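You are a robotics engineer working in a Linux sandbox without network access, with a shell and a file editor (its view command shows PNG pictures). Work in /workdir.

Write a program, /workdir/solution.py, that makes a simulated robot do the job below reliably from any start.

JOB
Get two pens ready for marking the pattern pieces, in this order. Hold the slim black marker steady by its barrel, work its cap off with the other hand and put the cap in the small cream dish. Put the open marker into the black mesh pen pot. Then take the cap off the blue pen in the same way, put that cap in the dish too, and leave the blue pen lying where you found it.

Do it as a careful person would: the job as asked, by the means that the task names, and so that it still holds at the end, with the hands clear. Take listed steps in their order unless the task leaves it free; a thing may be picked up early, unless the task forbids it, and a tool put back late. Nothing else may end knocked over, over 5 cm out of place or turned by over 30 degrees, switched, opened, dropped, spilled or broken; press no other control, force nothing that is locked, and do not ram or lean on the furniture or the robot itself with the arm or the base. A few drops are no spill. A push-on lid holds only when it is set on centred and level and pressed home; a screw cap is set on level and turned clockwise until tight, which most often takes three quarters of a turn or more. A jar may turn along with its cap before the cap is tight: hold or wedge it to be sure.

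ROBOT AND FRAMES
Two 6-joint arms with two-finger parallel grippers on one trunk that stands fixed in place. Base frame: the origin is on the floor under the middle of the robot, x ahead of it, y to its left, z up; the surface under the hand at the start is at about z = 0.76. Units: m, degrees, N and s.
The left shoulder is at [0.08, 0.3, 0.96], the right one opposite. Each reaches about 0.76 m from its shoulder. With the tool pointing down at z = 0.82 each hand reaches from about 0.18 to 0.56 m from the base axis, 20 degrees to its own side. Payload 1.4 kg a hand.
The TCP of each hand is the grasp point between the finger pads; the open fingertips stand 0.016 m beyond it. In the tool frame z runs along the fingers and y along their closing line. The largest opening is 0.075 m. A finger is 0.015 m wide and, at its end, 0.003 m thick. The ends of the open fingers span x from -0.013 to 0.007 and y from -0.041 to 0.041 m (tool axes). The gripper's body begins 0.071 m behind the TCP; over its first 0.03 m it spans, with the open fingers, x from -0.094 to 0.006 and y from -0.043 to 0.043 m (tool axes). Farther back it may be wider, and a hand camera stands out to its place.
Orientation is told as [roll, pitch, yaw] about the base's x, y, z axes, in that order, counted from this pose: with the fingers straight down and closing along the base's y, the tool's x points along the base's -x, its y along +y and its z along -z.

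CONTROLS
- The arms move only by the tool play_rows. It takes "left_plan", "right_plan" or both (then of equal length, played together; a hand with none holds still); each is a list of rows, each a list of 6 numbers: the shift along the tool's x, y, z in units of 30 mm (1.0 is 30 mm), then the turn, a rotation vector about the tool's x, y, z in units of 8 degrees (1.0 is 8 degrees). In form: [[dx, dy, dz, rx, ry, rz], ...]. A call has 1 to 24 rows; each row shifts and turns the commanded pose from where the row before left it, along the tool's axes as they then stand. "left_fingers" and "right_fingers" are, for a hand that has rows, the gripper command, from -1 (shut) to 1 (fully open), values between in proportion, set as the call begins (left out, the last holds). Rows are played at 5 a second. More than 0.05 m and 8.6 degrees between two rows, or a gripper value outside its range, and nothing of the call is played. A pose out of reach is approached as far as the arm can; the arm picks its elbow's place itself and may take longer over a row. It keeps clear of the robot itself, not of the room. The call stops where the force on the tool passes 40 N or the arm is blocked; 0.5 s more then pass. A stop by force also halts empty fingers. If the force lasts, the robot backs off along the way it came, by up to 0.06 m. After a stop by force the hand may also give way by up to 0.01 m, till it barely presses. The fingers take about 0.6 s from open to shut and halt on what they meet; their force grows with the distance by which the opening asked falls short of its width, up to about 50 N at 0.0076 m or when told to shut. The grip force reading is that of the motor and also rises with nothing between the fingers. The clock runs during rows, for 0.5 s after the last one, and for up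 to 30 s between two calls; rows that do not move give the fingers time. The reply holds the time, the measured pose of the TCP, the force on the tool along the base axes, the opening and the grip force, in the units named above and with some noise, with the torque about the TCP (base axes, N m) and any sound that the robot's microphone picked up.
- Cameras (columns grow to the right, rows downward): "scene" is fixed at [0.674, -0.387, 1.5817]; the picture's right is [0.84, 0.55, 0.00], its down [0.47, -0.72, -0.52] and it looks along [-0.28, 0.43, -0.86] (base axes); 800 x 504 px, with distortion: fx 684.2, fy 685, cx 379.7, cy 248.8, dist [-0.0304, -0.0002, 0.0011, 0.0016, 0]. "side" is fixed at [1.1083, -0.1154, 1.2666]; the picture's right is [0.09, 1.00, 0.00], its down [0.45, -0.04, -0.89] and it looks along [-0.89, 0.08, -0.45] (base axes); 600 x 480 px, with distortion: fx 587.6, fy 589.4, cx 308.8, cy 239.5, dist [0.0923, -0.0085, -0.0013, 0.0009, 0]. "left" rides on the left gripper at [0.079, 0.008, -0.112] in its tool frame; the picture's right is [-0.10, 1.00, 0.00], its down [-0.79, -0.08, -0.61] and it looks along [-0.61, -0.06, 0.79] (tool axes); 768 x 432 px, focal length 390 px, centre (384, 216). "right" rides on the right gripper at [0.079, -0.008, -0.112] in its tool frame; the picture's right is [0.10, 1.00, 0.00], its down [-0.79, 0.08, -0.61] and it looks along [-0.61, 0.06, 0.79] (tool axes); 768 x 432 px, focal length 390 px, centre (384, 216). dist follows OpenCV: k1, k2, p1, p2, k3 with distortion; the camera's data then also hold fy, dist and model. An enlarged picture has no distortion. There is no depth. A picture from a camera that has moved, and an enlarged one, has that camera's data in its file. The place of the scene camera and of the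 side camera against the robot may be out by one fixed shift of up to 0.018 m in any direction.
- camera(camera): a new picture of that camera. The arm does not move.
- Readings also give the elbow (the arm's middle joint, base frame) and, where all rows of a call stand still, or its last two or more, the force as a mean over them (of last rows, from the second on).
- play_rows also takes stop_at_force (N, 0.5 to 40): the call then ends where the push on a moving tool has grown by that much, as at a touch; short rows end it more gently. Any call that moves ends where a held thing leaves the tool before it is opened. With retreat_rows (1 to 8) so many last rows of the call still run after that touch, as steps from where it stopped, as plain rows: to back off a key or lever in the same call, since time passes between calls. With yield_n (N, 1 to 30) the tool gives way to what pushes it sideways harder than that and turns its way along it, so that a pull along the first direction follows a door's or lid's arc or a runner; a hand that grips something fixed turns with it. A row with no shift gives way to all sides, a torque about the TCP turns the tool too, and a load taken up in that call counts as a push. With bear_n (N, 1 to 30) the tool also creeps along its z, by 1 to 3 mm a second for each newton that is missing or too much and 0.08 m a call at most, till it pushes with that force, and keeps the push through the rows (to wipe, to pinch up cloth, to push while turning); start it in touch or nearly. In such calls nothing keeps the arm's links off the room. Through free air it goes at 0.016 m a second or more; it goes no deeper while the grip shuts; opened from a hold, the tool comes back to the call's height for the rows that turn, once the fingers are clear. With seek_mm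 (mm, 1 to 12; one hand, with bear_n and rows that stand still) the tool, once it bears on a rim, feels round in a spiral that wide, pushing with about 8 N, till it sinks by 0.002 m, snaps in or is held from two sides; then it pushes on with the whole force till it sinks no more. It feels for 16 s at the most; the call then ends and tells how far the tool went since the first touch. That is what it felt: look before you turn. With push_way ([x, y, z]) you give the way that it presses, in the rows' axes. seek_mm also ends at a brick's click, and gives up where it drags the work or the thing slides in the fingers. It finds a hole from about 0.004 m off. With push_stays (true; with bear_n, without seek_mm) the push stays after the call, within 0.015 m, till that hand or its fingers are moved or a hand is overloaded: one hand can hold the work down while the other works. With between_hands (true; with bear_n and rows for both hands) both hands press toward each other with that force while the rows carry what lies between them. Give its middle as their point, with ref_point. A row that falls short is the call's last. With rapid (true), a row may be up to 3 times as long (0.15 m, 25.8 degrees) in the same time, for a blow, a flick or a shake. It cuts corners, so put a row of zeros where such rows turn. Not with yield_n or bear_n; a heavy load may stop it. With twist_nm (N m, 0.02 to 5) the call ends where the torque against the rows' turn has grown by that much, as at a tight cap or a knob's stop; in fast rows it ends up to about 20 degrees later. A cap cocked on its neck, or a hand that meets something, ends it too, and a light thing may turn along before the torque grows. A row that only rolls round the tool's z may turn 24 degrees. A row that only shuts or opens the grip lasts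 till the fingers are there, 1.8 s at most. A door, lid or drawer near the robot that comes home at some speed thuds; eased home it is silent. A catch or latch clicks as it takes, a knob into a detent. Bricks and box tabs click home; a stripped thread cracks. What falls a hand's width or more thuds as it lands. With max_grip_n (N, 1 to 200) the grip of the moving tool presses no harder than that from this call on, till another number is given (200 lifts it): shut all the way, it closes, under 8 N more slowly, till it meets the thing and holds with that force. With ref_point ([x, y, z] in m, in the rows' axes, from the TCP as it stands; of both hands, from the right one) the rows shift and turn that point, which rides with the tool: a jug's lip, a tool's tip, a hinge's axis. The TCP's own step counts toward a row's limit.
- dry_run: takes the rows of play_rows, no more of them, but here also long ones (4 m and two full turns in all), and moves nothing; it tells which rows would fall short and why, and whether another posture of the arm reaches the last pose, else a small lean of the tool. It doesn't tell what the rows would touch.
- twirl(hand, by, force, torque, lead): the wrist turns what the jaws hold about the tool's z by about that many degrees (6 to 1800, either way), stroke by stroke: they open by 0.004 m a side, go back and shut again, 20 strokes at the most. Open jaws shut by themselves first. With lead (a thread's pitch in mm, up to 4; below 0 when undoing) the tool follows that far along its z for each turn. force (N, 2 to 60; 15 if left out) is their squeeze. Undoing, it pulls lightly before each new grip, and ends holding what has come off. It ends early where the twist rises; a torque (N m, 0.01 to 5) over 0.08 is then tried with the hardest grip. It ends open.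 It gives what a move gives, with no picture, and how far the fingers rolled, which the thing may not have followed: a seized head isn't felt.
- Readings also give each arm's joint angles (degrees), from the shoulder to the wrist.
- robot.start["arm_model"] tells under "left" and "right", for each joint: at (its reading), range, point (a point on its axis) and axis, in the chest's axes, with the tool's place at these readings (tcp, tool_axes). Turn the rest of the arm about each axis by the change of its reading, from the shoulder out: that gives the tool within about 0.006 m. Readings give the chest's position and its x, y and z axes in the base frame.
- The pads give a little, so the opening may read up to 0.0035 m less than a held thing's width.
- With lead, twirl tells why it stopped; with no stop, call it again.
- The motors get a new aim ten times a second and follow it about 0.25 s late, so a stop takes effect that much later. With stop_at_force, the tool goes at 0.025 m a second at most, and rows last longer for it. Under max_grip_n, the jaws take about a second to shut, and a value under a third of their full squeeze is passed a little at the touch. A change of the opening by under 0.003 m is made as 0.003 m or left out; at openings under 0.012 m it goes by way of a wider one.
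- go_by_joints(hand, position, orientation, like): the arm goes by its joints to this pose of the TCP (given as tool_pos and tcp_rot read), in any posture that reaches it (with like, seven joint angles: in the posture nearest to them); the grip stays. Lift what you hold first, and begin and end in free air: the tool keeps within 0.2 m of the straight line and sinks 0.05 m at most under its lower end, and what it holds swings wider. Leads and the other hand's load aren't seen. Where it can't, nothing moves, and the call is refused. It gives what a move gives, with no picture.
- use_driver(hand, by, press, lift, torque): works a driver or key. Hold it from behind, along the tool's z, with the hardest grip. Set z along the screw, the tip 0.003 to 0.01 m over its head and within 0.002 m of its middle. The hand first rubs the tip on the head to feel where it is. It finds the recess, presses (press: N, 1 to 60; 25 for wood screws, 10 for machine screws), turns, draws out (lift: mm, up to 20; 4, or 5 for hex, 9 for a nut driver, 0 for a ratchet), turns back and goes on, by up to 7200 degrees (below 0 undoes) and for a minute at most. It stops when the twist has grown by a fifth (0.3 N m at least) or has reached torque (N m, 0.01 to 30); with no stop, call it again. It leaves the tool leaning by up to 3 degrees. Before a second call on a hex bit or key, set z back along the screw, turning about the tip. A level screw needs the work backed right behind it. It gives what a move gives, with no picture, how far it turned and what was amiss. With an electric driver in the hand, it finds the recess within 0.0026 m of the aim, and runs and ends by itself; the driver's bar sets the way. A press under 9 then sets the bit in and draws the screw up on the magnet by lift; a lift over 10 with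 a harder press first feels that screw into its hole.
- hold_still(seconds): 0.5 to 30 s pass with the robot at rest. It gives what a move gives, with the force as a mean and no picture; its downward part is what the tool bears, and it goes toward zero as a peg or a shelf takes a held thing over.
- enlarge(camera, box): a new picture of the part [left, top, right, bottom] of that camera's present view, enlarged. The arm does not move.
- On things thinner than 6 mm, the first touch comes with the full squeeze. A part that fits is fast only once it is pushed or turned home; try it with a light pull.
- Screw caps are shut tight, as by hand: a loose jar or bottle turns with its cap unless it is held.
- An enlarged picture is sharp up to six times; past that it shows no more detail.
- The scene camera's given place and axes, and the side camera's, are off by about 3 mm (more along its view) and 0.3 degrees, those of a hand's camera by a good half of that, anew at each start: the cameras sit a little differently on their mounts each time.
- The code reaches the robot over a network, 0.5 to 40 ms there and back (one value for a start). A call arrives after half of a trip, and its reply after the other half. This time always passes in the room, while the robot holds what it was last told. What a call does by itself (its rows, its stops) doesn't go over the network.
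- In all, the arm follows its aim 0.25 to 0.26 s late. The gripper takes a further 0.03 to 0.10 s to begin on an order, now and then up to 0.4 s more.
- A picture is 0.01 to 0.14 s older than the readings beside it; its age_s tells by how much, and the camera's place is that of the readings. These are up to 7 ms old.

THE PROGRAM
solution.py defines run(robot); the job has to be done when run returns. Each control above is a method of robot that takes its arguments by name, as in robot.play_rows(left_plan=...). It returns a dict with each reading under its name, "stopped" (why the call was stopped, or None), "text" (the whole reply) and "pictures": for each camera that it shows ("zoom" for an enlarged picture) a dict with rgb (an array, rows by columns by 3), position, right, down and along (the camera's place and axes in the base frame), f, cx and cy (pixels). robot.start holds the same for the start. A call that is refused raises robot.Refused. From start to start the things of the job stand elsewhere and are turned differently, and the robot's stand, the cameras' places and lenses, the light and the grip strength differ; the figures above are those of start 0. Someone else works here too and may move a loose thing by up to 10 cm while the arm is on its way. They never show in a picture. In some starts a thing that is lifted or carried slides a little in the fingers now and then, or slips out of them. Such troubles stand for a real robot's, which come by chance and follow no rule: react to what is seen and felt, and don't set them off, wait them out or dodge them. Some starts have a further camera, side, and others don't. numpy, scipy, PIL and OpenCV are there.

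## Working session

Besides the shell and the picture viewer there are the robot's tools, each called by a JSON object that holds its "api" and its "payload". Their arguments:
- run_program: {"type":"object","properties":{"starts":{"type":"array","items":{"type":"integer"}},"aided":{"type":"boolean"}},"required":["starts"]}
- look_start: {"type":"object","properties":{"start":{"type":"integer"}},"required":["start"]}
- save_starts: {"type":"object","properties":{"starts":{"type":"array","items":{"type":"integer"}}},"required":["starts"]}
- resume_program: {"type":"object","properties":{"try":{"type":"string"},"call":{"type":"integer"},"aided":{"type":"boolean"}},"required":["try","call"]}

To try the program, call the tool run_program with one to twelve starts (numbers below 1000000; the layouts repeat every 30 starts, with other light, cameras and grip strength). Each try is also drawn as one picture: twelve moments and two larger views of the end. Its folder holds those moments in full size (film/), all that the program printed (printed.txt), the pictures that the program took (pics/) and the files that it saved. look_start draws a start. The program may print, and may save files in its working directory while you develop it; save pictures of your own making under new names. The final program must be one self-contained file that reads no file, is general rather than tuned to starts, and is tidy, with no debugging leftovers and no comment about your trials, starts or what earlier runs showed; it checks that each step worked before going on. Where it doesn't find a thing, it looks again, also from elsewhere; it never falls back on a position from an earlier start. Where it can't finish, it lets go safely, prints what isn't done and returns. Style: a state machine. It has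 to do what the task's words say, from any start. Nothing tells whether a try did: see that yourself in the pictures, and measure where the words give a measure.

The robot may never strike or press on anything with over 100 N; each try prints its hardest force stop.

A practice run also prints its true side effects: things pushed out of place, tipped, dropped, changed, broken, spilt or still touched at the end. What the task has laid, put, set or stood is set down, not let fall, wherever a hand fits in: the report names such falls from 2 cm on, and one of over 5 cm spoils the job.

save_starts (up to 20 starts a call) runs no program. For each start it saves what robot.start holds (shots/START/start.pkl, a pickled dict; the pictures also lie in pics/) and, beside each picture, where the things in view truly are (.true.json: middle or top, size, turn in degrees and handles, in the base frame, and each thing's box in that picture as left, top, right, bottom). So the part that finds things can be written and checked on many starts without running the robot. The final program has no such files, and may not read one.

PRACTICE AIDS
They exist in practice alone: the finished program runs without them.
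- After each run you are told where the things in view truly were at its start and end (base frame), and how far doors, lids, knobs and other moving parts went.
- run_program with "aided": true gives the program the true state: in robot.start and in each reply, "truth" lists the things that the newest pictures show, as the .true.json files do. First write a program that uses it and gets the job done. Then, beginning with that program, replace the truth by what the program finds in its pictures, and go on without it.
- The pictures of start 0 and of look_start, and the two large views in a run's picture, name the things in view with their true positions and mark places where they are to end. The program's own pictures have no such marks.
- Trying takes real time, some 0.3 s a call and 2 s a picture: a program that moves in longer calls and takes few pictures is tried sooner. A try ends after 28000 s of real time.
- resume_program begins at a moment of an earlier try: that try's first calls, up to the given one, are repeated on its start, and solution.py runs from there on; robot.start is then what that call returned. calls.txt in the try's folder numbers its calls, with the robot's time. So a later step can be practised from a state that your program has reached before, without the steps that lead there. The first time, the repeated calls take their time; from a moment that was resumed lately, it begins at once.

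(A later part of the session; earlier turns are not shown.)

{"api": "run_program", "payload": {"starts": [4,7,8,9,11,12,13,14], "aided": true}}

```text
start 4: the program ran to its end; ended at 78 s after 48 calls; force stops 0; side effects: none; picture: runs/012_start4/film.png
truly, at the start (base frame, m): pattern marker middle [0.516, 0.116, 0.766], turned -135.0 degrees; button dish middle [0.383, 0.03, 0.776], turned -164.0 degrees; pen pot middle [0.48, -0.074, 0.809], turned -37.0 degrees; blue fabric pen middle [0.442, -0.149, 0.766], turned -135.0 degrees; red fabric pen middle [0.515, -0.245, 0.766], turned -128.0 degrees; pen cap middle [0.481, -0.191, 0.766], turned -135.0 degrees; pen cap middle [0.559, -0.283, 0.766], turned -128.0 degrees; pen cap middle [0.473, 0.155, 0.766], turned -135.0 degrees; pocket welt piece middle [0.601, -0.205, 0.761], its own corners [[0.573, -0.106, 0.76], [0.502, -0.177, 0.76], [0.629, -0.304, 0.761], [0.7, -0.233, 0.76]], 100% lying open; steam iron middle [0.141, -0.614, 0.829], turned 164.0 degrees
truly, at the end (base frame, m): pattern marker middle [0.516, 0.116, 0.766], turned -135.0 degrees; button dish middle [0.383, 0.03, 0.776], turned -164.0 degrees; pen pot middle [0.559, -0.02, 0.809], turned -38.0 degrees; blue fabric pen middle [0.442, -0.149, 0.766], turned -135.0 degrees; pen cap middle [0.473, 0.155, 0.766], turned -135.0 degrees; red fabric pen middle [0.515, -0.245, 0.766], turned -128.0 degrees; pen cap middle [0.481, -0.191, 0.766], turned -135.0 degrees; pen cap middle [0.559, -0.283, 0.766], turned -128.0 degrees; pocket welt piece middle [0.601, -0.205, 0.761], its own corners [[0.573, -0.106, 0.76], [0.502, -0.177, 0.76], [0.629, -0.304, 0.761], [0.7, -0.233, 0.76]], 100% lying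 open; pattern weight middle [0.795, 0.103, 0.775], turned -135.0 degrees; interfacing offcut middle [0.473, -0.634, 0.766], its own corners [[0.467, -0.597, 0.766], [0.413, -0.653, 0.767], [0.489, -0.661, 0.766], [0.548, -0.645, 0.766]], 100% lying open; pattern weight middle [0.85, 0.051, 0.775], turned -115.0 degrees; steam iron middle [0.141, -0.614, 0.829], turned 164.0 degrees
truly, parts that move: steam slider slides from 0 (shut) to 10 (open) mm: 0 at the start, 0 to 0 on the way, 0 at the end; fill flap turns from 0 (shut) to 120 (open) degrees: -0 at the start, -0 to -0 on the way, -0 at the end; spray button slides from 0 (shut) to 5 (open) mm: -0 at the start, -0 to -0 on the way, -0 at the end; steam shot button slides from 0 (shut) to 5 (open) mm: -0 at the start, -0 to -0 on the way, -0 at the end; heat dial turns from 0 (shut) to 270 (open) degrees: 0 at the start, 0 to 0 on the way, 0 at the end
CRASH

start 7: the program ran to its end; ended at 81 s after 49 calls; force stops 0; side effects: none; picture: runs/012_start7/film.png
truly, at the start (base frame, m): pattern marker middle [0.551, 0.081, 0.766], turned -135.0 degrees; button dish middle [0.332, -0.02, 0.776], turned 74.0 degrees; pen pot middle [0.501, -0.071, 0.809], turned 76.0 degrees; blue fabric pen middle [0.477, -0.184, 0.766], turned -135.0 degrees; pen cap middle [0.516, -0.227, 0.766], turned -135.0 degrees; red fabric pen middle [0.55, -0.28, 0.766], turned -128.0 degrees; pen cap middle [0.594, -0.318, 0.766], turned -128.0 degrees; pen cap middle [0.509, 0.12, 0.766], turned -135.0 degrees; pocket welt piece middle [0.636, -0.24, 0.761], its own corners [[0.608, -0.142, 0.76], [0.538, -0.212, 0.76], [0.665, -0.339, 0.761], [0.735, -0.269, 0.76]], 100% lying open; fill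 flap middle [0.247, -0.669, 0.857], turned to -0.0 degrees (shut 0.0, open 120.0); steam iron middle [0.177, -0.649, 0.829], turned 164.0 degrees
truly, at the end (base frame, m): pattern marker middle [0.551, 0.081, 0.766], turned -135.0 degrees; button dish middle [0.332, -0.02, 0.776], turned 74.0 degrees; pen pot middle [0.562, -0.04, 0.809], turned 77.0 degrees; blue fabric pen middle [0.477, -0.184, 0.766], turned -135.0 degrees; pen cap middle [0.509, 0.12, 0.766], turned -135.0 degrees; pen cap middle [0.516, -0.227, 0.766], turned -135.0 degrees; red fabric pen middle [0.55, -0.28, 0.766], turned -128.0 degrees; pen cap middle [0.594, -0.318, 0.766], turned -128.0 degrees; pocket welt piece middle [0.636, -0.24, 0.761], its own corners [[0.608, -0.142, 0.76], [0.538, -0.212, 0.76], [0.665, -0.339, 0.761], [0.735, -0.269, 0.76]], 100% lying open; pattern weight middle [0.831, 0.067, 0.775], turned -135.0 degrees; pattern weight middle [0.885, 0.016, 0.775], turned -115.0 degrees; fill flap middle [0.247, -0.669, 0.857], turned to -0.0 degrees (shut 0.0, open 120.0); interfacing offcut middle [0.508, -0.67, 0.766], its own corners [[0.502, -0.633, 0.766], [0.448, -0.688, 0.767], [0.524, -0.696, 0.766], [0.584, -0.68, 0.766]], 100% lying open; steam iron middle [0.177, -0.649, 0.829], turned 164.0 degrees
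truly, parts that move: fill flap turns from 0 (shut) to 120 (open) degrees: -0 at the start, -0 to -0 on the way, -0 at the end; steam slider slides from 0 (shut) to 10 (open) mm: 0 at the start, 0 to 0 on the way, 0 at the end; spray button slides from 0 (shut) to 5 (open) mm: -0 at the start, -0 to -0 on the way, -0 at the end; heat dial turns from 0 (shut) to 270 (open) degrees: 0 at the start, 0 to 0 on the way, 0 at the end
CRASH

start 8: the program ran to its end; ended at 71 s after 43 calls; force stops 0; side effects: none; picture: runs/012_start8/film.png
truly, at the start (base frame, m): pattern marker middle [0.622, 0.081, 0.766], turned -135.0 degrees; button dish middle [0.45, 0.065, 0.776], turned -34.0 degrees; pen pot middle [0.661, -0.08, 0.809], turned 162.0 degrees; blue fabric pen middle [0.548, -0.184, 0.766], turned -135.0 degrees; pen cap middle [0.587, -0.227, 0.766], turned -135.0 degrees; red fabric pen middle [0.621, -0.28, 0.766], turned -128.0 degrees; pen cap middle [0.579, 0.12, 0.766], turned -135.0 degrees; pen cap middle [0.665, -0.318, 0.766], turned -128.0 degrees; pocket welt piece middle [0.707, -0.24, 0.761], its own corners [[0.679, -0.142, 0.76], [0.608, -0.212, 0.76], [0.735, -0.339, 0.761], [0.806, -0.269, 0.76]], 100% lying open; spray button middle [0.282, -0.65, 0.877], slid to -0.0 (shut 0.0, open 0.005); fill flap middle [0.318, -0.669, 0.857], turned to -0.0 degrees (shut 0.0, open 120.0); heat dial middle [0.241, -0.647, 0.836], turned to 0.0 degrees (shut 0.0, open 270.0); steam shot button middle [0.278, -0.666, 0.877], slid to -0.0 (shut 0.0, open 0.005); steam iron middle [0.247, -0.649, 0.829], turned 164.0 degrees; interfacing offcut middle [0.579, -0.67, 0.766], its own corners [[0.573, -0.633, 0.766], [0.519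, -0.688, 0.767], [0.595, -0.696, 0.766], [0.655, -0.68, 0.766]], 100% lying open
truly, at the end (base frame, m): pattern marker middle [0.622, 0.081, 0.766], turned -135.0 degrees; button dish middle [0.45, 0.065, 0.776], turned -34.0 degrees; pen pot middle [0.661, -0.08, 0.809], turned 162.0 degrees; blue fabric pen middle [0.548, -0.184, 0.766], turned -135.0 degrees; pen cap middle [0.579, 0.12, 0.766], turned -135.0 degrees; pen cap middle [0.587, -0.227, 0.766], turned -135.0 degrees; red fabric pen middle [0.621, -0.28, 0.766], turned -128.0 degrees; pen cap middle [0.665, -0.318, 0.766], turned -128.0 degrees; pocket welt piece middle [0.707, -0.24, 0.761], its own corners [[0.679, -0.142, 0.76], [0.608, -0.212, 0.76], [0.735, -0.339, 0.761], [0.806, -0.269, 0.76]], 100% lying open; pattern weight middle [0.902, 0.067, 0.775], turned -135.0 degrees; spray button middle [0.282, -0.65, 0.877], slid to -0.0 (shut 0.0, open 0.005); fill flap middle [0.318, -0.669, 0.857], turned to -0.0 degrees (shut 0.0, open 120.0); heat dial middle [0.241, -0.647, 0.836], turned to 0.0 degrees (shut 0.0, open 270.0); steam shot button middle [0.278, -0.666, 0.877], slid to -0.0 (shut 0.0, open 0.005); steam iron middle [0.247, -0.649, 0.829], turned 164.0 degrees; pattern weight middle [0.956, 0.016, 0.775], turned -115.0 degrees
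truly, parts that move: spray button slides from 0 (shut) to 5 (open) mm: -0 at the start, -0 to -0 on the way, -0 at the end; fill flap turns from 0 (shut) to 120 (open) degrees: -0 at the start, -0 to -0 on the way, -0 at the end; heat dial turns from 0 (shut) to 270 (open) degrees: 0 at the start, 0 to 0 on the way, 0 at the end; steam shot button slides from 0 (shut) to 5 (open) mm: -0 at the start, -0 to -0 on the way, -0 at the end
CRASH

start 9: the program ran to its end; ended at 78 s after 52 calls; force stops 0; side effects: none; picture: runs/012_start9/film.png
truly, at the start (base frame, m): pattern marker middle [0.622, 0.152, 0.766], turned -135.0 degrees; button dish middle [0.42, 0.058, 0.776], turned -103.0 degrees; pen pot middle [0.573, -0.019, 0.809], turned 47.0 degrees; blue fabric pen middle [0.548, -0.113, 0.766], turned -135.0 degrees; pen cap middle [0.579, 0.191, 0.766], turned -135.0 degrees; pen cap middle [0.587, -0.156, 0.766], turned -135.0 degrees; red fabric pen middle [0.621, -0.209, 0.766], turned -128.0 degrees; pen cap middle [0.665, -0.247, 0.766], turned -128.0 degrees; pocket welt piece middle [0.707, -0.17, 0.761], its own corners [[0.679, -0.071, 0.76], [0.608, -0.141, 0.76], [0.735, -0.269, 0.761], [0.806, -0.198, 0.76]], 100% lying open; interfacing offcut middle [0.579, -0.599, 0.766], its own corners [[0.573, -0.562, 0.766], [0.519, -0.618, 0.767], [0.595, -0.625, 0.766], [0.655, -0.61, 0.766]], 100% lying open
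truly, at the end (base frame, m): pattern marker middle [0.622, 0.152, 0.766], turned -135.0 degrees; button dish middle [0.42, 0.058, 0.776], turned -103.0 degrees; pen pot middle [0.573, -0.019, 0.809], turned 47.0 degrees; blue fabric pen middle [0.548, -0.113, 0.766], turned -135.0 degrees; pen cap middle [0.579, 0.191, 0.766], turned -135.0 degrees; pen cap middle [0.587, -0.156, 0.766], turned -135.0 degrees; red fabric pen middle [0.621, -0.209, 0.766], turned -128.0 degrees; pen cap middle [0.665, -0.247, 0.766], turned -128.0 degrees; pattern weight middle [0.902, 0.138, 0.775], turned -135.0 degrees; pocket welt piece middle [0.707, -0.17, 0.761], its own corners [[0.679, -0.071, 0.76], [0.608, -0.141, 0.76], [0.735, -0.269, 0.761], [0.806, -0.198, 0.76]], 100% lying open; interfacing offcut middle [0.579, -0.599, 0.766], its own corners [[0.573, -0.562, 0.766], [0.519, -0.618, 0.767], [0.595, -0.625, 0.766], [0.655, -0.61, 0.766]], 100% lying open; pattern weight middle [0.956, 0.086, 0.775], turned -115.0 degrees
truly, parts that move: spray button slides from 0 (shut) to 5 (open) mm: -0 at the start, -0 to -0 on the way, -0 at the end; steam slider slides from 0 (shut) to 10 (open) mm: 0 at the start, 0 to 0 on the way, 0 at the end; fill flap turns from 0 (shut) to 120 (open) degrees: -0 at the start, -0 to -0 on the way, -0 at the end; heat dial turns from 0 (shut) to 270 (open) degrees: 0 at the start, 0 to 0 on the way, 0 at the end
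CRASH

start 11: the program ran to its end; ended at 82 s after 54 calls; force stops 0; side effects: none; picture: runs/012_start11/film.png
truly, at the start (base frame, m): pattern marker middle [0.587, 0.116, 0.766], turned -135.0 degrees; button dish middle [0.41, 0.041, 0.776], turned 124.0 degrees; pen pot middle [0.569, 0.014, 0.809], turned 125.0 degrees; blue fabric pen middle [0.512, -0.149, 0.766], turned -135.0 degrees; pen cap middle [0.551, -0.191, 0.766], turned -135.0 degrees; red fabric pen middle [0.586, -0.245, 0.766], turned -128.0 degrees; pen cap middle [0.544, 0.155, 0.766], turned -135.0 degrees; pen cap middle [0.629, -0.283, 0.766], turned -128.0 degrees; pocket welt piece middle [0.672, -0.205, 0.761], its own corners [[0.644, -0.106, 0.76], [0.573, -0.177, 0.76], [0.7, -0.304, 0.761], [0.771, -0.233, 0.76]], 100% lying open; spray button middle [0.247, -0.615, 0.877], slid to -0.0 (shut 0.0, open 0.005); steam slider middle [0.266, -0.623, 0.866], slid to 0.0 (shut 0.0, open 0.01); fill flap middle [0.283, -0.633, 0.857], turned to -0.0 degrees (shut 0.0, open 120.0); steam shot button middle [0.242, -0.63, 0.877], slid to -0.0 (shut 0.0, open 0.005); heat dial middle [0.205, -0.612, 0.836], turned to 0.0 degrees (shut 0.0, open 270.0); steam iron middle [0.212, -0.614, 0.829], turned 164.0 degrees; interfacing offcut middle [0.544, -0.634, 0.766], its own corners [[0.537, -0.597, 0.766], [0.483, -0.653, 0.767], [0.559, -0.661, 0.766], [0.619, -0.645, 0.766]], 100% lying open
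truly, at the end (base frame, m): pattern marker middle [0.587, 0.116, 0.766], turned -135.0 degrees; button dish middle [0.41, 0.041, 0.776], turned 124.0 degrees; pen pot middle [0.569, 0.014, 0.809], turned 125.0 degrees; blue fabric pen middle [0.512, -0.149, 0.766], turned -135.0 degrees; pen cap middle [0.544, 0.155, 0.766], turned -135.0 degrees; pen cap middle [0.551, -0.191, 0.766], turned -135.0 degrees; red fabric pen middle [0.586, -0.245, 0.766], turned -128.0 degrees; pen cap middle [0.629, -0.283, 0.766], turned -128.0 degrees; pocket welt piece middle [0.672, -0.205, 0.761], its own corners [[0.644, -0.106, 0.76], [0.573, -0.177, 0.76], [0.7, -0.304, 0.761], [0.771, -0.233, 0.76]], 100% lying open; pattern weight middle [0.866, 0.103, 0.775], turned -135.0 degrees; spray button middle [0.247, -0.615, 0.877], slid to -0.0 (shut 0.0, open 0.005); steam slider middle [0.266, -0.623, 0.866], slid to 0.0 (shut 0.0, open 0.01); fill flap middle [0.283, -0.633, 0.857], turned to -0.0 degrees (shut 0.0, open 120.0); steam shot button middle [0.242, -0.63, 0.877], slid to -0.0 (shut 0.0, open 0.005); heat dial middle [0.205, -0.612, 0.836], turned to 0.0 degrees (shut 0.0, open 270.0); steam iron middle [0.212, -0.614, 0.829], turned 164.0 degrees
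truly, parts that move: spray button slides from 0 (shut) to 5 (open) mm: -0 at the start, -0 to -0 on the way, -0 at the end; steam slider slides from 0 (shut) to 10 (open) mm: 0 at the start, 0 to 0 on the way, 0 at the end; fill flap turns from 0 (shut) to 120 (open) degrees: -0 at the start, -0 to -0 on the way, -0 at the end; steam shot button slides from 0 (shut) to 5 (open) mm: -0 at the start, -0 to -0 on the way, -0 at the end; heat dial turns from 0 (shut) to 270 (open) degrees: 0 at the start, 0 to 0 on the way, 0 at the end
CRASH

start 12: the program ran to its end; ended at 89 s after 57 calls; force stops 0; side effects: none; picture: runs/012_start12/film.png
truly, at the start (base frame, m): pattern marker middle [0.622, 0.152, 0.766], turned -135.0 degrees; button dish middle [0.508, 0.087, 0.776], turned 113.0 degrees; pen pot middle [0.598, -0.051, 0.809], turned -70.0 degrees; blue fabric pen middle [0.548, -0.113, 0.766], turned -135.0 degrees; pen cap middle [0.579, 0.191, 0.766], turned -135.0 degrees; pen cap middle [0.587, -0.156, 0.766], turned -135.0 degrees; red fabric pen middle [0.621, -0.209, 0.766], turned -128.0 degrees; pen cap middle [0.665, -0.247, 0.766], turned -128.0 degrees; steam iron middle [0.247, -0.578, 0.829], turned 164.0 degrees; pocket welt piece middle [0.707, -0.17, 0.761], its own corners [[0.679, -0.071, 0.76], [0.608, -0.141, 0.76], [0.735, -0.269, 0.761], [0.806, -0.198, 0.76]], 100% lying open; interfacing offcut middle [0.579, -0.599, 0.766], its own corners [[0.573, -0.562, 0.766], [0.519, -0.618, 0.767], [0.595, -0.625, 0.766], [0.655, -0.61, 0.766]], 100% lying open
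truly, at the end (base frame, m): pattern marker middle [0.622, 0.152, 0.766], turned -135.0 degrees; button dish middle [0.508, 0.087, 0.776], turned 113.0 degrees; pen pot middle [0.616, 0.026, 0.809], turned -70.0 degrees; blue fabric pen middle [0.548, -0.113, 0.766], turned -135.0 degrees; pen cap middle [0.579, 0.191, 0.766], turned -135.0 degrees; red fabric pen middle [0.621, -0.209, 0.766], turned -128.0 degrees; pen cap middle [0.587, -0.156, 0.766], turned -135.0 degrees; pen cap middle [0.665, -0.247, 0.766], turned -128.0 degrees; steam iron middle [0.247, -0.578, 0.829], turned 164.0 degrees; pattern weight middle [0.902, 0.138, 0.775], turned -135.0 degrees; pocket welt piece middle [0.707, -0.17, 0.761], its own corners [[0.679, -0.071, 0.76], [0.608, -0.141, 0.76], [0.735, -0.269, 0.761], [0.806, -0.198, 0.76]], 100% lying open; interfacing offcut middle [0.579, -0.599, 0.766], its own corners [[0.573, -0.562, 0.766], [0.519, -0.618, 0.767], [0.595, -0.625, 0.766], [0.655, -0.61, 0.766]], 100% lying open; pattern weight middle [0.956, 0.086, 0.775], turned -115.0 degrees
truly, parts that move: spray button slides from 0 (shut) to 5 (open) mm: -0 at the start, -0 to -0 on the way, -0 at the end; steam slider slides from 0 (shut) to 10 (open) mm: 0 at the start, 0 to 0 on the way, 0 at the end; fill flap turns from 0 (shut) to 120 (open) degrees: -0 at the start, -0 to -0 on the way, -0 at the end; heat dial turns from 0 (shut) to 270 (open) degrees: 0 at the start, 0 to 0 on the way, 0 at the end
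CRASH

start 13: the program ran to its end; ended at 79 s after 48 calls; force stops 0; side effects: none; picture: runs/012_start13/film.png
truly, at the start (base frame, m): pattern marker middle [0.622, 0.081, 0.766], turned -135.0 degrees; button dish middle [0.397, 0.01, 0.776], turned -92.0 degrees; pen pot middle [0.577, -0.1, 0.809], turned -90.0 degrees; blue fabric pen middle [0.548, -0.184, 0.766], turned -135.0 degrees; pen cap middle [0.587, -0.227, 0.766], turned -135.0 degrees; red fabric pen middle [0.621, -0.28, 0.766], turned -128.0 degrees; pen cap middle [0.579, 0.12, 0.766], turned -135.0 degrees; pen cap middle [0.665, -0.318, 0.766], turned -128.0 degrees; pocket welt piece middle [0.707, -0.24, 0.761], its own corners [[0.679, -0.142, 0.76], [0.608, -0.212, 0.76], [0.735, -0.339, 0.761], [0.806, -0.269, 0.76]], 100% lying open; spray button middle [0.282, -0.65, 0.877], slid to -0.0 (shut 0.0, open 0.005); steam slider middle [0.301, -0.659, 0.866], slid to 0.0 (shut 0.0, open 0.01); fill flap middle [0.318, -0.669, 0.857], turned to -0.0 degrees (shut 0.0, open 120.0); heat dial middle [0.241, -0.647, 0.836], turned to 0.0 degrees (shut 0.0, open 270.0); steam shot button middle [0.278, -0.666, 0.877], slid to -0.0 (shut 0.0, open 0.005); steam iron middle [0.247, -0.649, 0.829], turned 164.0 degrees; interfacing offcut middle [0.579, -0.67, 0.766], its own corners [[0.573, -0.633, 0.766], [0.519, -0.688, 0.767], [0.595, -0.696, 0.766], [0.655, -0.68, 0.766]], 100% lying open
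truly, at the end (base frame, m): pattern marker middle [0.622, 0.081, 0.766], turned -135.0 degrees; button dish middle [0.397, 0.01, 0.776], turned -92.0 degrees; pen pot middle [0.577, -0.1, 0.809], turned -90.0 degrees; blue fabric pen middle [0.548, -0.184, 0.766], turned -135.0 degrees; pen cap middle [0.579, 0.12, 0.766], turned -135.0 degrees; pen cap middle [0.587, -0.227, 0.766], turned -135.0 degrees; red fabric pen middle [0.621, -0.28, 0.766], turned -128.0 degrees; pen cap middle [0.665, -0.318, 0.766], turned -128.0 degrees; pattern weight middle [0.902, 0.067, 0.775], turned -135.0 degrees; pocket welt piece middle [0.707, -0.24, 0.761], its own corners [[0.679, -0.142, 0.76], [0.608, -0.212, 0.76], [0.735, -0.339, 0.761], [0.806, -0.269, 0.76]], 100% lying open; spray button middle [0.282, -0.65, 0.877], slid to -0.0 (shut 0.0, open 0.005); steam slider middle [0.301, -0.659, 0.866], slid to 0.0 (shut 0.0, open 0.01); fill flap middle [0.318, -0.669, 0.857], turned to -0.0 degrees (shut 0.0, open 120.0); heat dial middle [0.241, -0.647, 0.836], turned to 0.0 degrees (shut 0.0, open 270.0); steam shot button middle [0.278, -0.666, 0.877], slid to -0.0 (shut 0.0, open 0.005); steam iron middle [0.247, -0.649, 0.829], turned 164.0 degrees
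truly, parts that move: spray button slides from 0 (shut) to 5 (open) mm: -0 at the start, -0 to -0 on the way, -0 at the end; steam slider slides from 0 (shut) to 10 (open) mm: 0 at the start, 0 to 0 on the way, 0 at the end; fill flap turns from 0 (shut) to 120 (open) degrees: -0 at the start, -0 to -0 on the way, -0 at the end; heat dial turns from 0 (shut) to 270 (open) degrees: 0 at the start, 0 to 0 on the way, 0 at the end; steam shot button slides from 0 (shut) to 5 (open) mm: -0 at the start, -0 to -0 on the way, -0 at the end
CRASH

start 14: the program ran to its end; ended at 82 s after 54 calls; force stops 0; side effects: none; picture: runs/012_start14/film.png
truly, at the start (base frame, m): pattern marker middle [0.551, 0.081, 0.766], turned -135.0 degrees; button dish middle [0.413, 0.055, 0.776], turned -141.0 degrees; pen pot middle [0.576, -0.059, 0.809], turned -26.0 degrees; blue fabric pen middle [0.477, -0.184, 0.766], turned -135.0 degrees; pen cap middle [0.516, -0.227, 0.766], turned -135.0 degrees; red fabric pen middle [0.55, -0.28, 0.766], turned -128.0 degrees; pen cap middle [0.594, -0.318, 0.766], turned -128.0 degrees; pen cap middle [0.509, 0.12, 0.766], turned -135.0 degrees; pocket welt piece middle [0.636, -0.24, 0.761], its own corners [[0.608, -0.142, 0.76], [0.538, -0.212, 0.76], [0.665, -0.339, 0.761], [0.735, -0.269, 0.76]], 100% lying open; interfacing offcut middle [0.508, -0.67, 0.766], its own corners [[0.502, -0.633, 0.766], [0.448, -0.688, 0.767], [0.524, -0.696, 0.766], [0.584, -0.68, 0.766]], 100% lying open; steam iron middle [0.177, -0.649, 0.829], turned 164.0 degrees
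truly, at the end (base frame, m): pattern marker middle [0.551, 0.081, 0.766], turned -135.0 degrees; button dish middle [0.351, 0.025, 0.776], turned -141.0 degrees; pen pot middle [0.576, -0.059, 0.809], turned -26.0 degrees; blue fabric pen middle [0.477, -0.184, 0.766], turned -135.0 degrees; pen cap middle [0.509, 0.12, 0.766], turned -135.0 degrees; pen cap middle [0.516, -0.227, 0.766], turned -135.0 degrees; red fabric pen middle [0.55, -0.28, 0.766], turned -128.0 degrees; pen cap middle [0.594, -0.318, 0.766], turned -128.0 degrees; pocket welt piece middle [0.636, -0.24, 0.761], its own corners [[0.608, -0.142, 0.76], [0.538, -0.212, 0.76], [0.665, -0.339, 0.761], [0.735, -0.269, 0.76]], 100% lying open; pattern weight middle [0.831, 0.067, 0.775], turned -135.0 degrees; pattern weight middle [0.885, 0.016, 0.775], turned -115.0 degrees; interfacing offcut middle [0.508, -0.67, 0.766], its own corners [[0.502, -0.633, 0.766], [0.448, -0.688, 0.767], [0.524, -0.696, 0.766], [0.584, -0.68, 0.766]], 100% lying open; steam iron middle [0.177, -0.649, 0.829], turned 164.0 degrees
truly, parts that move: steam slider slides from 0 (shut) to 10 (open) mm: 0 at the start, 0 to 0 on the way, 0 at the end; spray button slides from 0 (shut) to 5 (open) mm: -0 at the start, -0 to -0 on the way, -0 at the end; fill flap turns from 0 (shut) to 120 (open) degrees: -0 at the start, -0 to -0 on the way, -0 at the end; heat dial turns from 0 (shut) to 270 (open) degrees: 0 at the start, 0 to 0 on the way, 0 at the end
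CRASH
```

```bash
cd /workdir/dev; python sm.py 12
```

```text
##### 012_start14
  SURVEY [12] MOVED button dish [-62. -30. 0.] 0.0
  SURVEY [18] learn left change [ 0.9 -1.3 -1.5] resid [ 0.1 -0.4 0.4]
  FETCH_PEN [36] grip left (0.06, 0.062) 0
  FETCH_PEN Traceback (most recent call last):
  FETCH_PEN  File "solution.py", line 7, in run
  FETCH_PEN  spy.job=job; cfg.prepare(sol,spy,job); job.run()
  FETCH_PEN  ~~~~~~~^^
  FETCH_PEN  File "/workdir/dev/sol.py", line 1628, in run
  FETCH_PEN  self.state = self.step()
  FETCH_PEN  ~~~~~~~~~^^
  FETCH_PEN  File "/workdir/dev/spy.py", line 68, in step
  FETCH_PEN  return st(job)
  FETCH_PEN  File "/workdir/dev/sol.py", line 1638, in step
  FETCH_PEN  return getattr(self, state.name.lower())()
  FETCH_PEN  ~~~~~~~~~~~~~~~~~~~~~~~~~~~~~~~~~^^
  FETCH_PEN  File "/workdir/dev/sol.py", line 1866, in fetch_pen
  FETCH_PEN  self.pick_up(pen.whole, rod, [barrel, (CAP_GRIP, CAP_GRIP + 0.002)])
  FETCH_PEN  ~~~~~~~~~~~~^^^^^^^^^^^^^^^^^^^^^^^^^^^^^^^^^^^^^^^^^^^^^^^^^^^^^^^^
  FETCH_PEN  File "/workdir/dev/sol.py", line 1771, in pick_up
  FETCH_PEN  rig.glide(arm, *pose, pace=0.2, tolerance=0.001)
  FETCH_PEN  ~~~~~~~~~^^^^^^^^^^^^^^^^^^^^^^^^^^^^^^^^^^^^^^^
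  FETCH_PEN  File "/workdir/dev/sol.py", line 1073, in glide
  FETCH_PEN  self.go(arm, waypoints, pace, tolerance)
  FETCH_PEN  ~~~~~~~^^^^^^^^^^^^^^^^^^^^^^^^^^^^^^^^^
  FETCH_PEN  File "/workdir/dev/sol.py", line 1063, in go
  FETCH_PEN  self.settle(arm, goal, tolerance)
  FETCH_PEN  ~~~~~~~~~~~^^^^^^^^^^^^^^^^^^^^^^
  FETCH_PEN  File "/workdir/dev/spy.py", line 55, in w
  FETCH_PEN  def w(*a,**k): r=o(*a,**k); fn(r,*a,**k); return r
  FETCH_PEN  ~^^^^^^^^
  FETCH_PEN  File "/workdir/dev/sol.py", line 1053, in settle
  FETCH_PEN  self.follow(arm, [q + np.clip(lead, -MOST_LEAD, MOST_LEAD)])
  FETCH_PEN  ^^^^^^^^^
  FETCH_PEN NameError: name 'MOST_LEAD' is not defined
##### 012_start13
  SURVEY [18] learn left change [-0.9 0.3 2.9] resid [-0.5 0.1 0.2]
  FETCH_PEN [36] grip left (0.06, 0.062) 0
  FETCH_PEN Traceback (most recent call last):
  FETCH_PEN  File "solution.py", line 7, in run
  FETCH_PEN  spy.job=job; cfg.prepare(sol,spy,job); job.run()
  FETCH_PEN  ~~~~~~~^^
  FETCH_PEN  File "/workdir/dev/sol.py", line 1628, in run
  FETCH_PEN  self.state = self.step()
  FETCH_PEN  ~~~~~~~~~^^
  FETCH_PEN  File "/workdir/dev/spy.py", line 68, in step
  FETCH_PEN  return st(job)
  FETCH_PEN  File "/workdir/dev/sol.py", line 1638, in step
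  FETCH_PEN  return getattr(self, state.name.lower())()
  FETCH_PEN  ~~~~~~~~~~~~~~~~~~~~~~~~~~~~~~~~~^^
  FETCH_PEN  File "/workdir/dev/sol.py", line 1866, in fetch_pen
  FETCH_PEN  self.pick_up(pen.whole, rod, [barrel, (CAP_GRIP, CAP_GRIP + 0.002)])
  FETCH_PEN  ~~~~~~~~~~~~^^^^^^^^^^^^^^^^^^^^^^^^^^^^^^^^^^^^^^^^^^^^^^^^^^^^^^^^
  FETCH_PEN  File "/workdir/dev/sol.py", line 1749, in pick_up
  FETCH_PEN  rig.glide(arm, *raised(pose, height))
  FETCH_PEN  ~~~~~~~~~^^^^^^^^^^^^^^^^^^^^^^^^^^^^
  FETCH_PEN  File "/workdir/dev/sol.py", line 1073, in glide
  FETCH_PEN  self.go(arm, waypoints, pace, tolerance)
  FETCH_PEN  ~~~~~~~^^^^^^^^^^^^^^^^^^^^^^^^^^^^^^^^^
  FETCH_PEN  File "/workdir/dev/sol.py", line 1063, in go
  FETCH_PEN  self.settle(arm, goal, tolerance)
  FETCH_PEN  ~~~~~~~~~~~^^^^^^^^^^^^^^^^^^^^^^
  FETCH_PEN  File "/workdir/dev/spy.py", line 55, in w
  FETCH_PEN  def w(*a,**k): r=o(*a,**k); fn(r,*a,**k); return r
  FETCH_PEN  ~^^^^^^^^
  FETCH_PEN  File "/workdir/dev/sol.py", line 1053, in settle
  FETCH_PEN  self.follow(arm, [q + np.clip(lead, -MOST_LEAD, MOST_LEAD)])
  FETCH_PEN  ^^^^^^^^^
  FETCH_PEN NameError: name 'MOST_LEAD' is not defined
##### 012_start7
  SURVEY [12] MOVED pen pot [61. 31. 0.] 1.0
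  FETCH_PEN [37] grip left (0.06, 0.062) 0
  FETCH_PEN Traceback (most recent call last):
  FETCH_PEN  File "solution.py", line 7, in run
  FETCH_PEN  spy.job=job; cfg.prepare(sol,spy,job); job.run()
  FETCH_PEN  ~~~~~~~^^
  FETCH_PEN  File "/workdir/dev/sol.py", line 1628, in run
  FETCH_PEN  self.state = self.step()
  FETCH_PEN  ~~~~~~~~~^^
  FETCH_PEN  File "/workdir/dev/spy.py", line 68, in step
  FETCH_PEN  return st(job)
  FETCH_PEN  File "/workdir/dev/sol.py", line 1638, in step
  FETCH_PEN  return getattr(self, state.name.lower())()
  FETCH_PEN  ~~~~~~~~~~~~~~~~~~~~~~~~~~~~~~~~~^^
  FETCH_PEN  File "/workdir/dev/sol.py", line 1866, in fetch_pen
  FETCH_PEN  self.pick_up(pen.whole, rod, [barrel, (CAP_GRIP, CAP_GRIP + 0.002)])
  FETCH_PEN  ~~~~~~~~~~~~^^^^^^^^^^^^^^^^^^^^^^^^^^^^^^^^^^^^^^^^^^^^^^^^^^^^^^^^
  FETCH_PEN  File "/workdir/dev/sol.py", line 1749, in pick_up
  FETCH_PEN  rig.glide(arm, *raised(pose, height))
  FETCH_PEN  ~~~~~~~~~^^^^^^^^^^^^^^^^^^^^^^^^^^^^
  FETCH_PEN  File "/workdir/dev/sol.py", line 1073, in glide
  FETCH_PEN  self.go(arm, waypoints, pace, tolerance)
  FETCH_PEN  ~~~~~~~^^^^^^^^^^^^^^^^^^^^^^^^^^^^^^^^^
  FETCH_PEN  File "/workdir/dev/sol.py", line 1063, in go
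  FETCH_PEN  self.settle(arm, goal, tolerance)
  FETCH_PEN  ~~~~~~~~~~~^^^^^^^^^^^^^^^^^^^^^^
  FETCH_PEN  File "/workdir/dev/spy.py", line 55, in w
  FETCH_PEN  def w(*a,**k): r=o(*a,**k); fn(r,*a,**k); return r
  FETCH_PEN  ~^^^^^^^^
  FETCH_PEN  File "/workdir/dev/sol.py", line 1053, in settle
  FETCH_PEN  self.follow(arm, [q + np.clip(lead, -MOST_LEAD, MOST_LEAD)])
  FETCH_PEN  ^^^^^^^^^
  FETCH_PEN NameError: name 'MOST_LEAD' is not defined
##### 012_start9
  SURVEY [5] find black marker 0.96 [-3.3 -4.3 -0.1]
  SURVEY [5] find red pen 0.21 [-11.8 142.9 -0.1]
  FETCH_PEN [40] find black marker 1.03 [-1. 0.9 -0.1]
  FETCH_PEN [40] grip left (0.06, 0.062) 0
  FETCH_PEN Traceback (most recent call last):
  FETCH_PEN  File "solution.py", line 7, in run
  FETCH_PEN  spy.job=job; cfg.prepare(sol,spy,job); job.run()
  FETCH_PEN  ~~~~~~~^^
  FETCH_PEN  File "/workdir/dev/sol.py", line 1628, in run
  FETCH_PEN  self.state = self.step()
  FETCH_PEN  ~~~~~~~~~^^
  FETCH_PEN  File "/workdir/dev/spy.py", line 68, in step
  FETCH_PEN  return st(job)
  FETCH_PEN  File "/workdir/dev/sol.py", line 1638, in step
  FETCH_PEN  return getattr(self, state.name.lower())()
  FETCH_PEN  ~~~~~~~~~~~~~~~~~~~~~~~~~~~~~~~~~^^
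  FETCH_PEN  File "/workdir/dev/sol.py", line 1866, in fetch_pen
  FETCH_PEN  self.pick_up(pen.whole, rod, [barrel, (CAP_GRIP, CAP_GRIP + 0.002)])
  FETCH_PEN  ~~~~~~~~~~~~^^^^^^^^^^^^^^^^^^^^^^^^^^^^^^^^^^^^^^^^^^^^^^^^^^^^^^^^
  FETCH_PEN  File "/workdir/dev/sol.py", line 1749, in pick_up
  FETCH_PEN  rig.glide(arm, *raised(pose, height))
  FETCH_PEN  ~~~~~~~~~^^^^^^^^^^^^^^^^^^^^^^^^^^^^
  FETCH_PEN  File "/workdir/dev/sol.py", line 1073, in glide
  FETCH_PEN  self.go(arm, waypoints, pace, tolerance)
  FETCH_PEN  ~~~~~~~^^^^^^^^^^^^^^^^^^^^^^^^^^^^^^^^^
  FETCH_PEN  File "/workdir/dev/sol.py", line 1063, in go
  FETCH_PEN  self.settle(arm, goal, tolerance)
  FETCH_PEN  ~~~~~~~~~~~^^^^^^^^^^^^^^^^^^^^^^
  FETCH_PEN  File "/workdir/dev/spy.py", line 55, in w
  FETCH_PEN  def w(*a,**k): r=o(*a,**k); fn(r,*a,**k); return r
  FETCH_PEN  ~^^^^^^^^
  FETCH_PEN  File "/workdir/dev/sol.py", line 1053, in settle
  FETCH_PEN  self.follow(arm, [q + np.clip(lead, -MOST_LEAD, MOST_LEAD)])
  FETCH_PEN  ^^^^^^^^^
  FETCH_PEN NameError: name 'MOST_LEAD' is not defined
##### 012_start4
  SURVEY [12] MOVED pen pot [79. 54. 0.] -1.0
  FETCH_PEN [36] grip left (0.06, 0.062) 0
  FETCH_PEN Traceback (most recent call last):
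  FETCH_PEN  File "solution.py", line 7, in run
  FETCH_PEN  spy.job=job; cfg.prepare(sol,spy,job); job.run()
  FETCH_PEN  ~~~~~~~^^
  FETCH_PEN  File "/workdir/dev/sol.py", line 1628, in run
  FETCH_PEN  self.state = self.step()
  FETCH_PEN  ~~~~~~~~~^^
  FETCH_PEN  File "/workdir/dev/spy.py", line 68, in step
  FETCH_PEN  return st(job)
  FETCH_PEN  File "/workdir/dev/sol.py", line 1638, in step
  FETCH_PEN  return getattr(self, state.name.lower())()
  FETCH_PEN  ~~~~~~~~~~~~~~~~~~~~~~~~~~~~~~~~~^^
  FETCH_PEN  File "/workdir/dev/sol.py", line 1866, in fetch_pen
  FETCH_PEN  self.pick_up(pen.whole, rod, [barrel, (CAP_GRIP, CAP_GRIP + 0.002)])
  FETCH_PEN  ~~~~~~~~~~~~^^^^^^^^^^^^^^^^^^^^^^^^^^^^^^^^^^^^^^^^^^^^^^^^^^^^^^^^
  FETCH_PEN  File "/workdir/dev/sol.py", line 1749, in pick_up
  FETCH_PEN  rig.glide(arm, *raised(pose, height))
  FETCH_PEN  ~~~~~~~~~^^^^^^^^^^^^^^^^^^^^^^^^^^^^
  FETCH_PEN  File "/workdir/dev/sol.py", line 1073, in glide
  FETCH_PEN  self.go(arm, waypoints, pace, tolerance)
  FETCH_PEN  ~~~~~~~^^^^^^^^^^^^^^^^^^^^^^^^^^^^^^^^^
  FETCH_PEN  File "/workdir/dev/sol.py", line 1063, in go
  FETCH_PEN  self.settle(arm, goal, tolerance)
  FETCH_PEN  ~~~~~~~~~~~^^^^^^^^^^^^^^^^^^^^^^
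  FETCH_PEN  File "/workdir/dev/spy.py", line 55, in w
  FETCH_PEN  def w(*a,**k): r=o(*a,**k); fn(r,*a,**k); return r
  FETCH_PEN  ~^^^^^^^^
  FETCH_PEN  File "/workdir/dev/sol.py", line 1053, in settle
  FETCH_PEN  self.follow(arm, [q + np.clip(lead, -MOST_LEAD, MOST_LEAD)])
  FETCH_PEN  ^^^^^^^^^
  FETCH_PEN NameError: name 'MOST_LEAD' is not defined
##### 012_start11
  FETCH_PEN [36] grip left (0.06, 0.062) 0
  FETCH_PEN Traceback (most recent call last):
  FETCH_PEN  File "solution.py", line 7, in run
  FETCH_PEN  spy.job=job; cfg.prepare(sol,spy,job); job.run()
  FETCH_PEN  ~~~~~~~^^
  FETCH_PEN  File "/workdir/dev/sol.py", line 1628, in run
  FETCH_PEN  self.state = self.step()
  FETCH_PEN  ~~~~~~~~~^^
  FETCH_PEN  File "/workdir/dev/spy.py", line 68, in step
  FETCH_PEN  return st(job)
  FETCH_PEN  File "/workdir/dev/sol.py", line 1638, in step
  FETCH_PEN  return getattr(self, state.name.lower())()
  FETCH_PEN  ~~~~~~~~~~~~~~~~~~~~~~~~~~~~~~~~~^^
  FETCH_PEN  File "/workdir/dev/sol.py", line 1866, in fetch_pen
  FETCH_PEN  self.pick_up(pen.whole, rod, [barrel, (CAP_GRIP, CAP_GRIP + 0.002)])
  FETCH_PEN  ~~~~~~~~~~~~^^^^^^^^^^^^^^^^^^^^^^^^^^^^^^^^^^^^^^^^^^^^^^^^^^^^^^^^
  FETCH_PEN  File "/workdir/dev/sol.py", line 1771, in pick_up
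  FETCH_PEN  rig.glide(arm, *pose, pace=0.2, tolerance=0.001)
  FETCH_PEN  ~~~~~~~~~^^^^^^^^^^^^^^^^^^^^^^^^^^^^^^^^^^^^^^^
  FETCH_PEN  File "/workdir/dev/sol.py", line 1073, in glide
  FETCH_PEN  self.go(arm, waypoints, pace, tolerance)
  FETCH_PEN  ~~~~~~~^^^^^^^^^^^^^^^^^^^^^^^^^^^^^^^^^
  FETCH_PEN  File "/workdir/dev/sol.py", line 1063, in go
  FETCH_PEN  self.settle(arm, goal, tolerance)
  FETCH_PEN  ~~~~~~~~~~~^^^^^^^^^^^^^^^^^^^^^^
  FETCH_PEN  File "/workdir/dev/spy.py", line 55, in w
  FETCH_PEN  def w(*a,**k): r=o(*a,**k); fn(r,*a,**k); return r
  FETCH_PEN  ~^^^^^^^^
  FETCH_PEN  File "/workdir/dev/sol.py", line 1053, in settle
  FETCH_PEN  self.follow(arm, [q + np.clip(lead, -MOST_LEAD, MOST_LEAD)])
  FETCH_PEN  ^^^^^^^^^
  FETCH_PEN NameError: name 'MOST_LEAD' is not defined
##### 012_start12
  SURVEY [26] MOVED pen pot [18. 77. 0.] 0.0
  SURVEY [29] learn right failed
  FETCH_PEN [39] grip left (0.06, 0.062) 0
  FETCH_PEN Traceback (most recent call last):
  FETCH_PEN  File "solution.py", line 7, in run
  FETCH_PEN  spy.job=job; cfg.prepare(sol,spy,job); job.run()
  FETCH_PEN  ~~~~~~~^^
  FETCH_PEN  File "/workdir/dev/sol.py", line 1628, in run
  FETCH_PEN  self.state = self.step()
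  FETCH_PEN  ~~~~~~~~~^^
  FETCH_PEN  File "/workdir/dev/spy.py", line 68, in step
  FETCH_PEN  return st(job)
  FETCH_PEN  File "/workdir/dev/sol.py", line 1638, in step
  FETCH_PEN  return getattr(self, state.name.lower())()
  FETCH_PEN  ~~~~~~~~~~~~~~~~~~~~~~~~~~~~~~~~~^^
  FETCH_PEN  File "/workdir/dev/sol.py", line 1866, in fetch_pen
  FETCH_PEN  self.pick_up(pen.whole, rod, [barrel, (CAP_GRIP, CAP_GRIP + 0.002)])
  FETCH_PEN  ~~~~~~~~~~~~^^^^^^^^^^^^^^^^^^^^^^^^^^^^^^^^^^^^^^^^^^^^^^^^^^^^^^^^
  FETCH_PEN  File "/workdir/dev/sol.py", line 1771, in pick_up
  FETCH_PEN  rig.glide(arm, *pose, pace=0.2, tolerance=0.001)
  FETCH_PEN  ~~~~~~~~~^^^^^^^^^^^^^^^^^^^^^^^^^^^^^^^^^^^^^^^
  FETCH_PEN  File "/workdir/dev/sol.py", line 1073, in glide
  FETCH_PEN  self.go(arm, waypoints, pace, tolerance)
  FETCH_PEN  ~~~~~~~^^^^^^^^^^^^^^^^^^^^^^^^^^^^^^^^^
  FETCH_PEN  File "/workdir/dev/sol.py", line 1063, in go
  FETCH_PEN  self.settle(arm, goal, tolerance)
  FETCH_PEN  ~~~~~~~~~~~^^^^^^^^^^^^^^^^^^^^^^
  FETCH_PEN  File "/workdir/dev/spy.py", line 55, in w
  FETCH_PEN  def w(*a,**k): r=o(*a,**k); fn(r,*a,**k); return r
  FETCH_PEN  ~^^^^^^^^
  FETCH_PEN  File "/workdir/dev/sol.py", line 1053, in settle
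  FETCH_PEN  self.follow(arm, [q + np.clip(lead, -MOST_LEAD, MOST_LEAD)])
  FETCH_PEN  ^^^^^^^^^
  FETCH_PEN NameError: name 'MOST_LEAD' is not defined
##### 012_start8
  FETCH_PEN [36] grip left (0.06, 0.062) 0
  FETCH_PEN Traceback (most recent call last):
  FETCH_PEN  File "solution.py", line 7, in run
  FETCH_PEN  spy.job=job; cfg.prepare(sol,spy,job); job.run()
  FETCH_PEN  ~~~~~~~^^
  FETCH_PEN  File "/workdir/dev/sol.py", line 1628, in run
  FETCH_PEN  self.state = self.step()
  FETCH_PEN  ~~~~~~~~~^^
  FETCH_PEN  File "/workdir/dev/spy.py", line 68, in step
  FETCH_PEN  return st(job)
  FETCH_PEN  File "/workdir/dev/sol.py", line 1638, in step
  FETCH_PEN  return getattr(self, state.name.lower())()
  FETCH_PEN  ~~~~~~~~~~~~~~~~~~~~~~~~~~~~~~~~~^^
  FETCH_PEN  File "/workdir/dev/sol.py", line 1866, in fetch_pen
  FETCH_PEN  self.pick_up(pen.whole, rod, [barrel, (CAP_GRIP, CAP_GRIP + 0.002)])
  FETCH_PEN  ~~~~~~~~~~~~^^^^^^^^^^^^^^^^^^^^^^^^^^^^^^^^^^^^^^^^^^^^^^^^^^^^^^^^
  FETCH_PEN  File "/workdir/dev/sol.py", line 1751, in pick_up
  FETCH_PEN  self.hover(arm, pose, height)
  FETCH_PEN  ~~~~~~~~~~^^^^^^^^^^^^^^^^^^^
  FETCH_PEN  File "/workdir/dev/sol.py", line 1728, in hover
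  FETCH_PEN  self.rig.travel(arm, q[np.minimum(margins, 3 * DEG).argmax()], 0.004 if height <= STANDOFF else 0.02)
  FETCH_PEN  ~~~~~~~~~~~~~~~^^^^^^^^^^^^^^^^^^^^^^^^^^^^^^^^^^^^^^^^^^^^^^^^^^^^^^^^^^^^^^^^^^^^^^^^^^^^^^^^^^^^^^
  FETCH_PEN  File "/workdir/dev/sol.py", line 1113, in travel
  FETCH_PEN  self.go(arm, self.route(arm, goal), 1.0 if arm.load is None else 0.8, tolerance)
  FETCH_PEN  ~~~~~~~^^^^^^^^^^^^^^^^^^^^^^^^^^^^^^^^^^^^^^^^^^^^^^^^^^^^^^^^^^^^^^^^^^^^^^^^^
  FETCH_PEN  File "/workdir/dev/sol.py", line 1063, in go
  FETCH_PEN  self.settle(arm, goal, tolerance)
  FETCH_PEN  ~~~~~~~~~~~^^^^^^^^^^^^^^^^^^^^^^
  FETCH_PEN  File "/workdir/dev/spy.py", line 55, in w
  FETCH_PEN  def w(*a,**k): r=o(*a,**k); fn(r,*a,**k); return r
  FETCH_PEN  ~^^^^^^^^
  FETCH_PEN  File "/workdir/dev/sol.py", line 1053, in settle
  FETCH_PEN  self.follow(arm, [q + np.clip(lead, -MOST_LEAD, MOST_LEAD)])
  FETCH_PEN  ^^^^^^^^^
  FETCH_PEN NameError: name 'MOST_LEAD' is not defined
```

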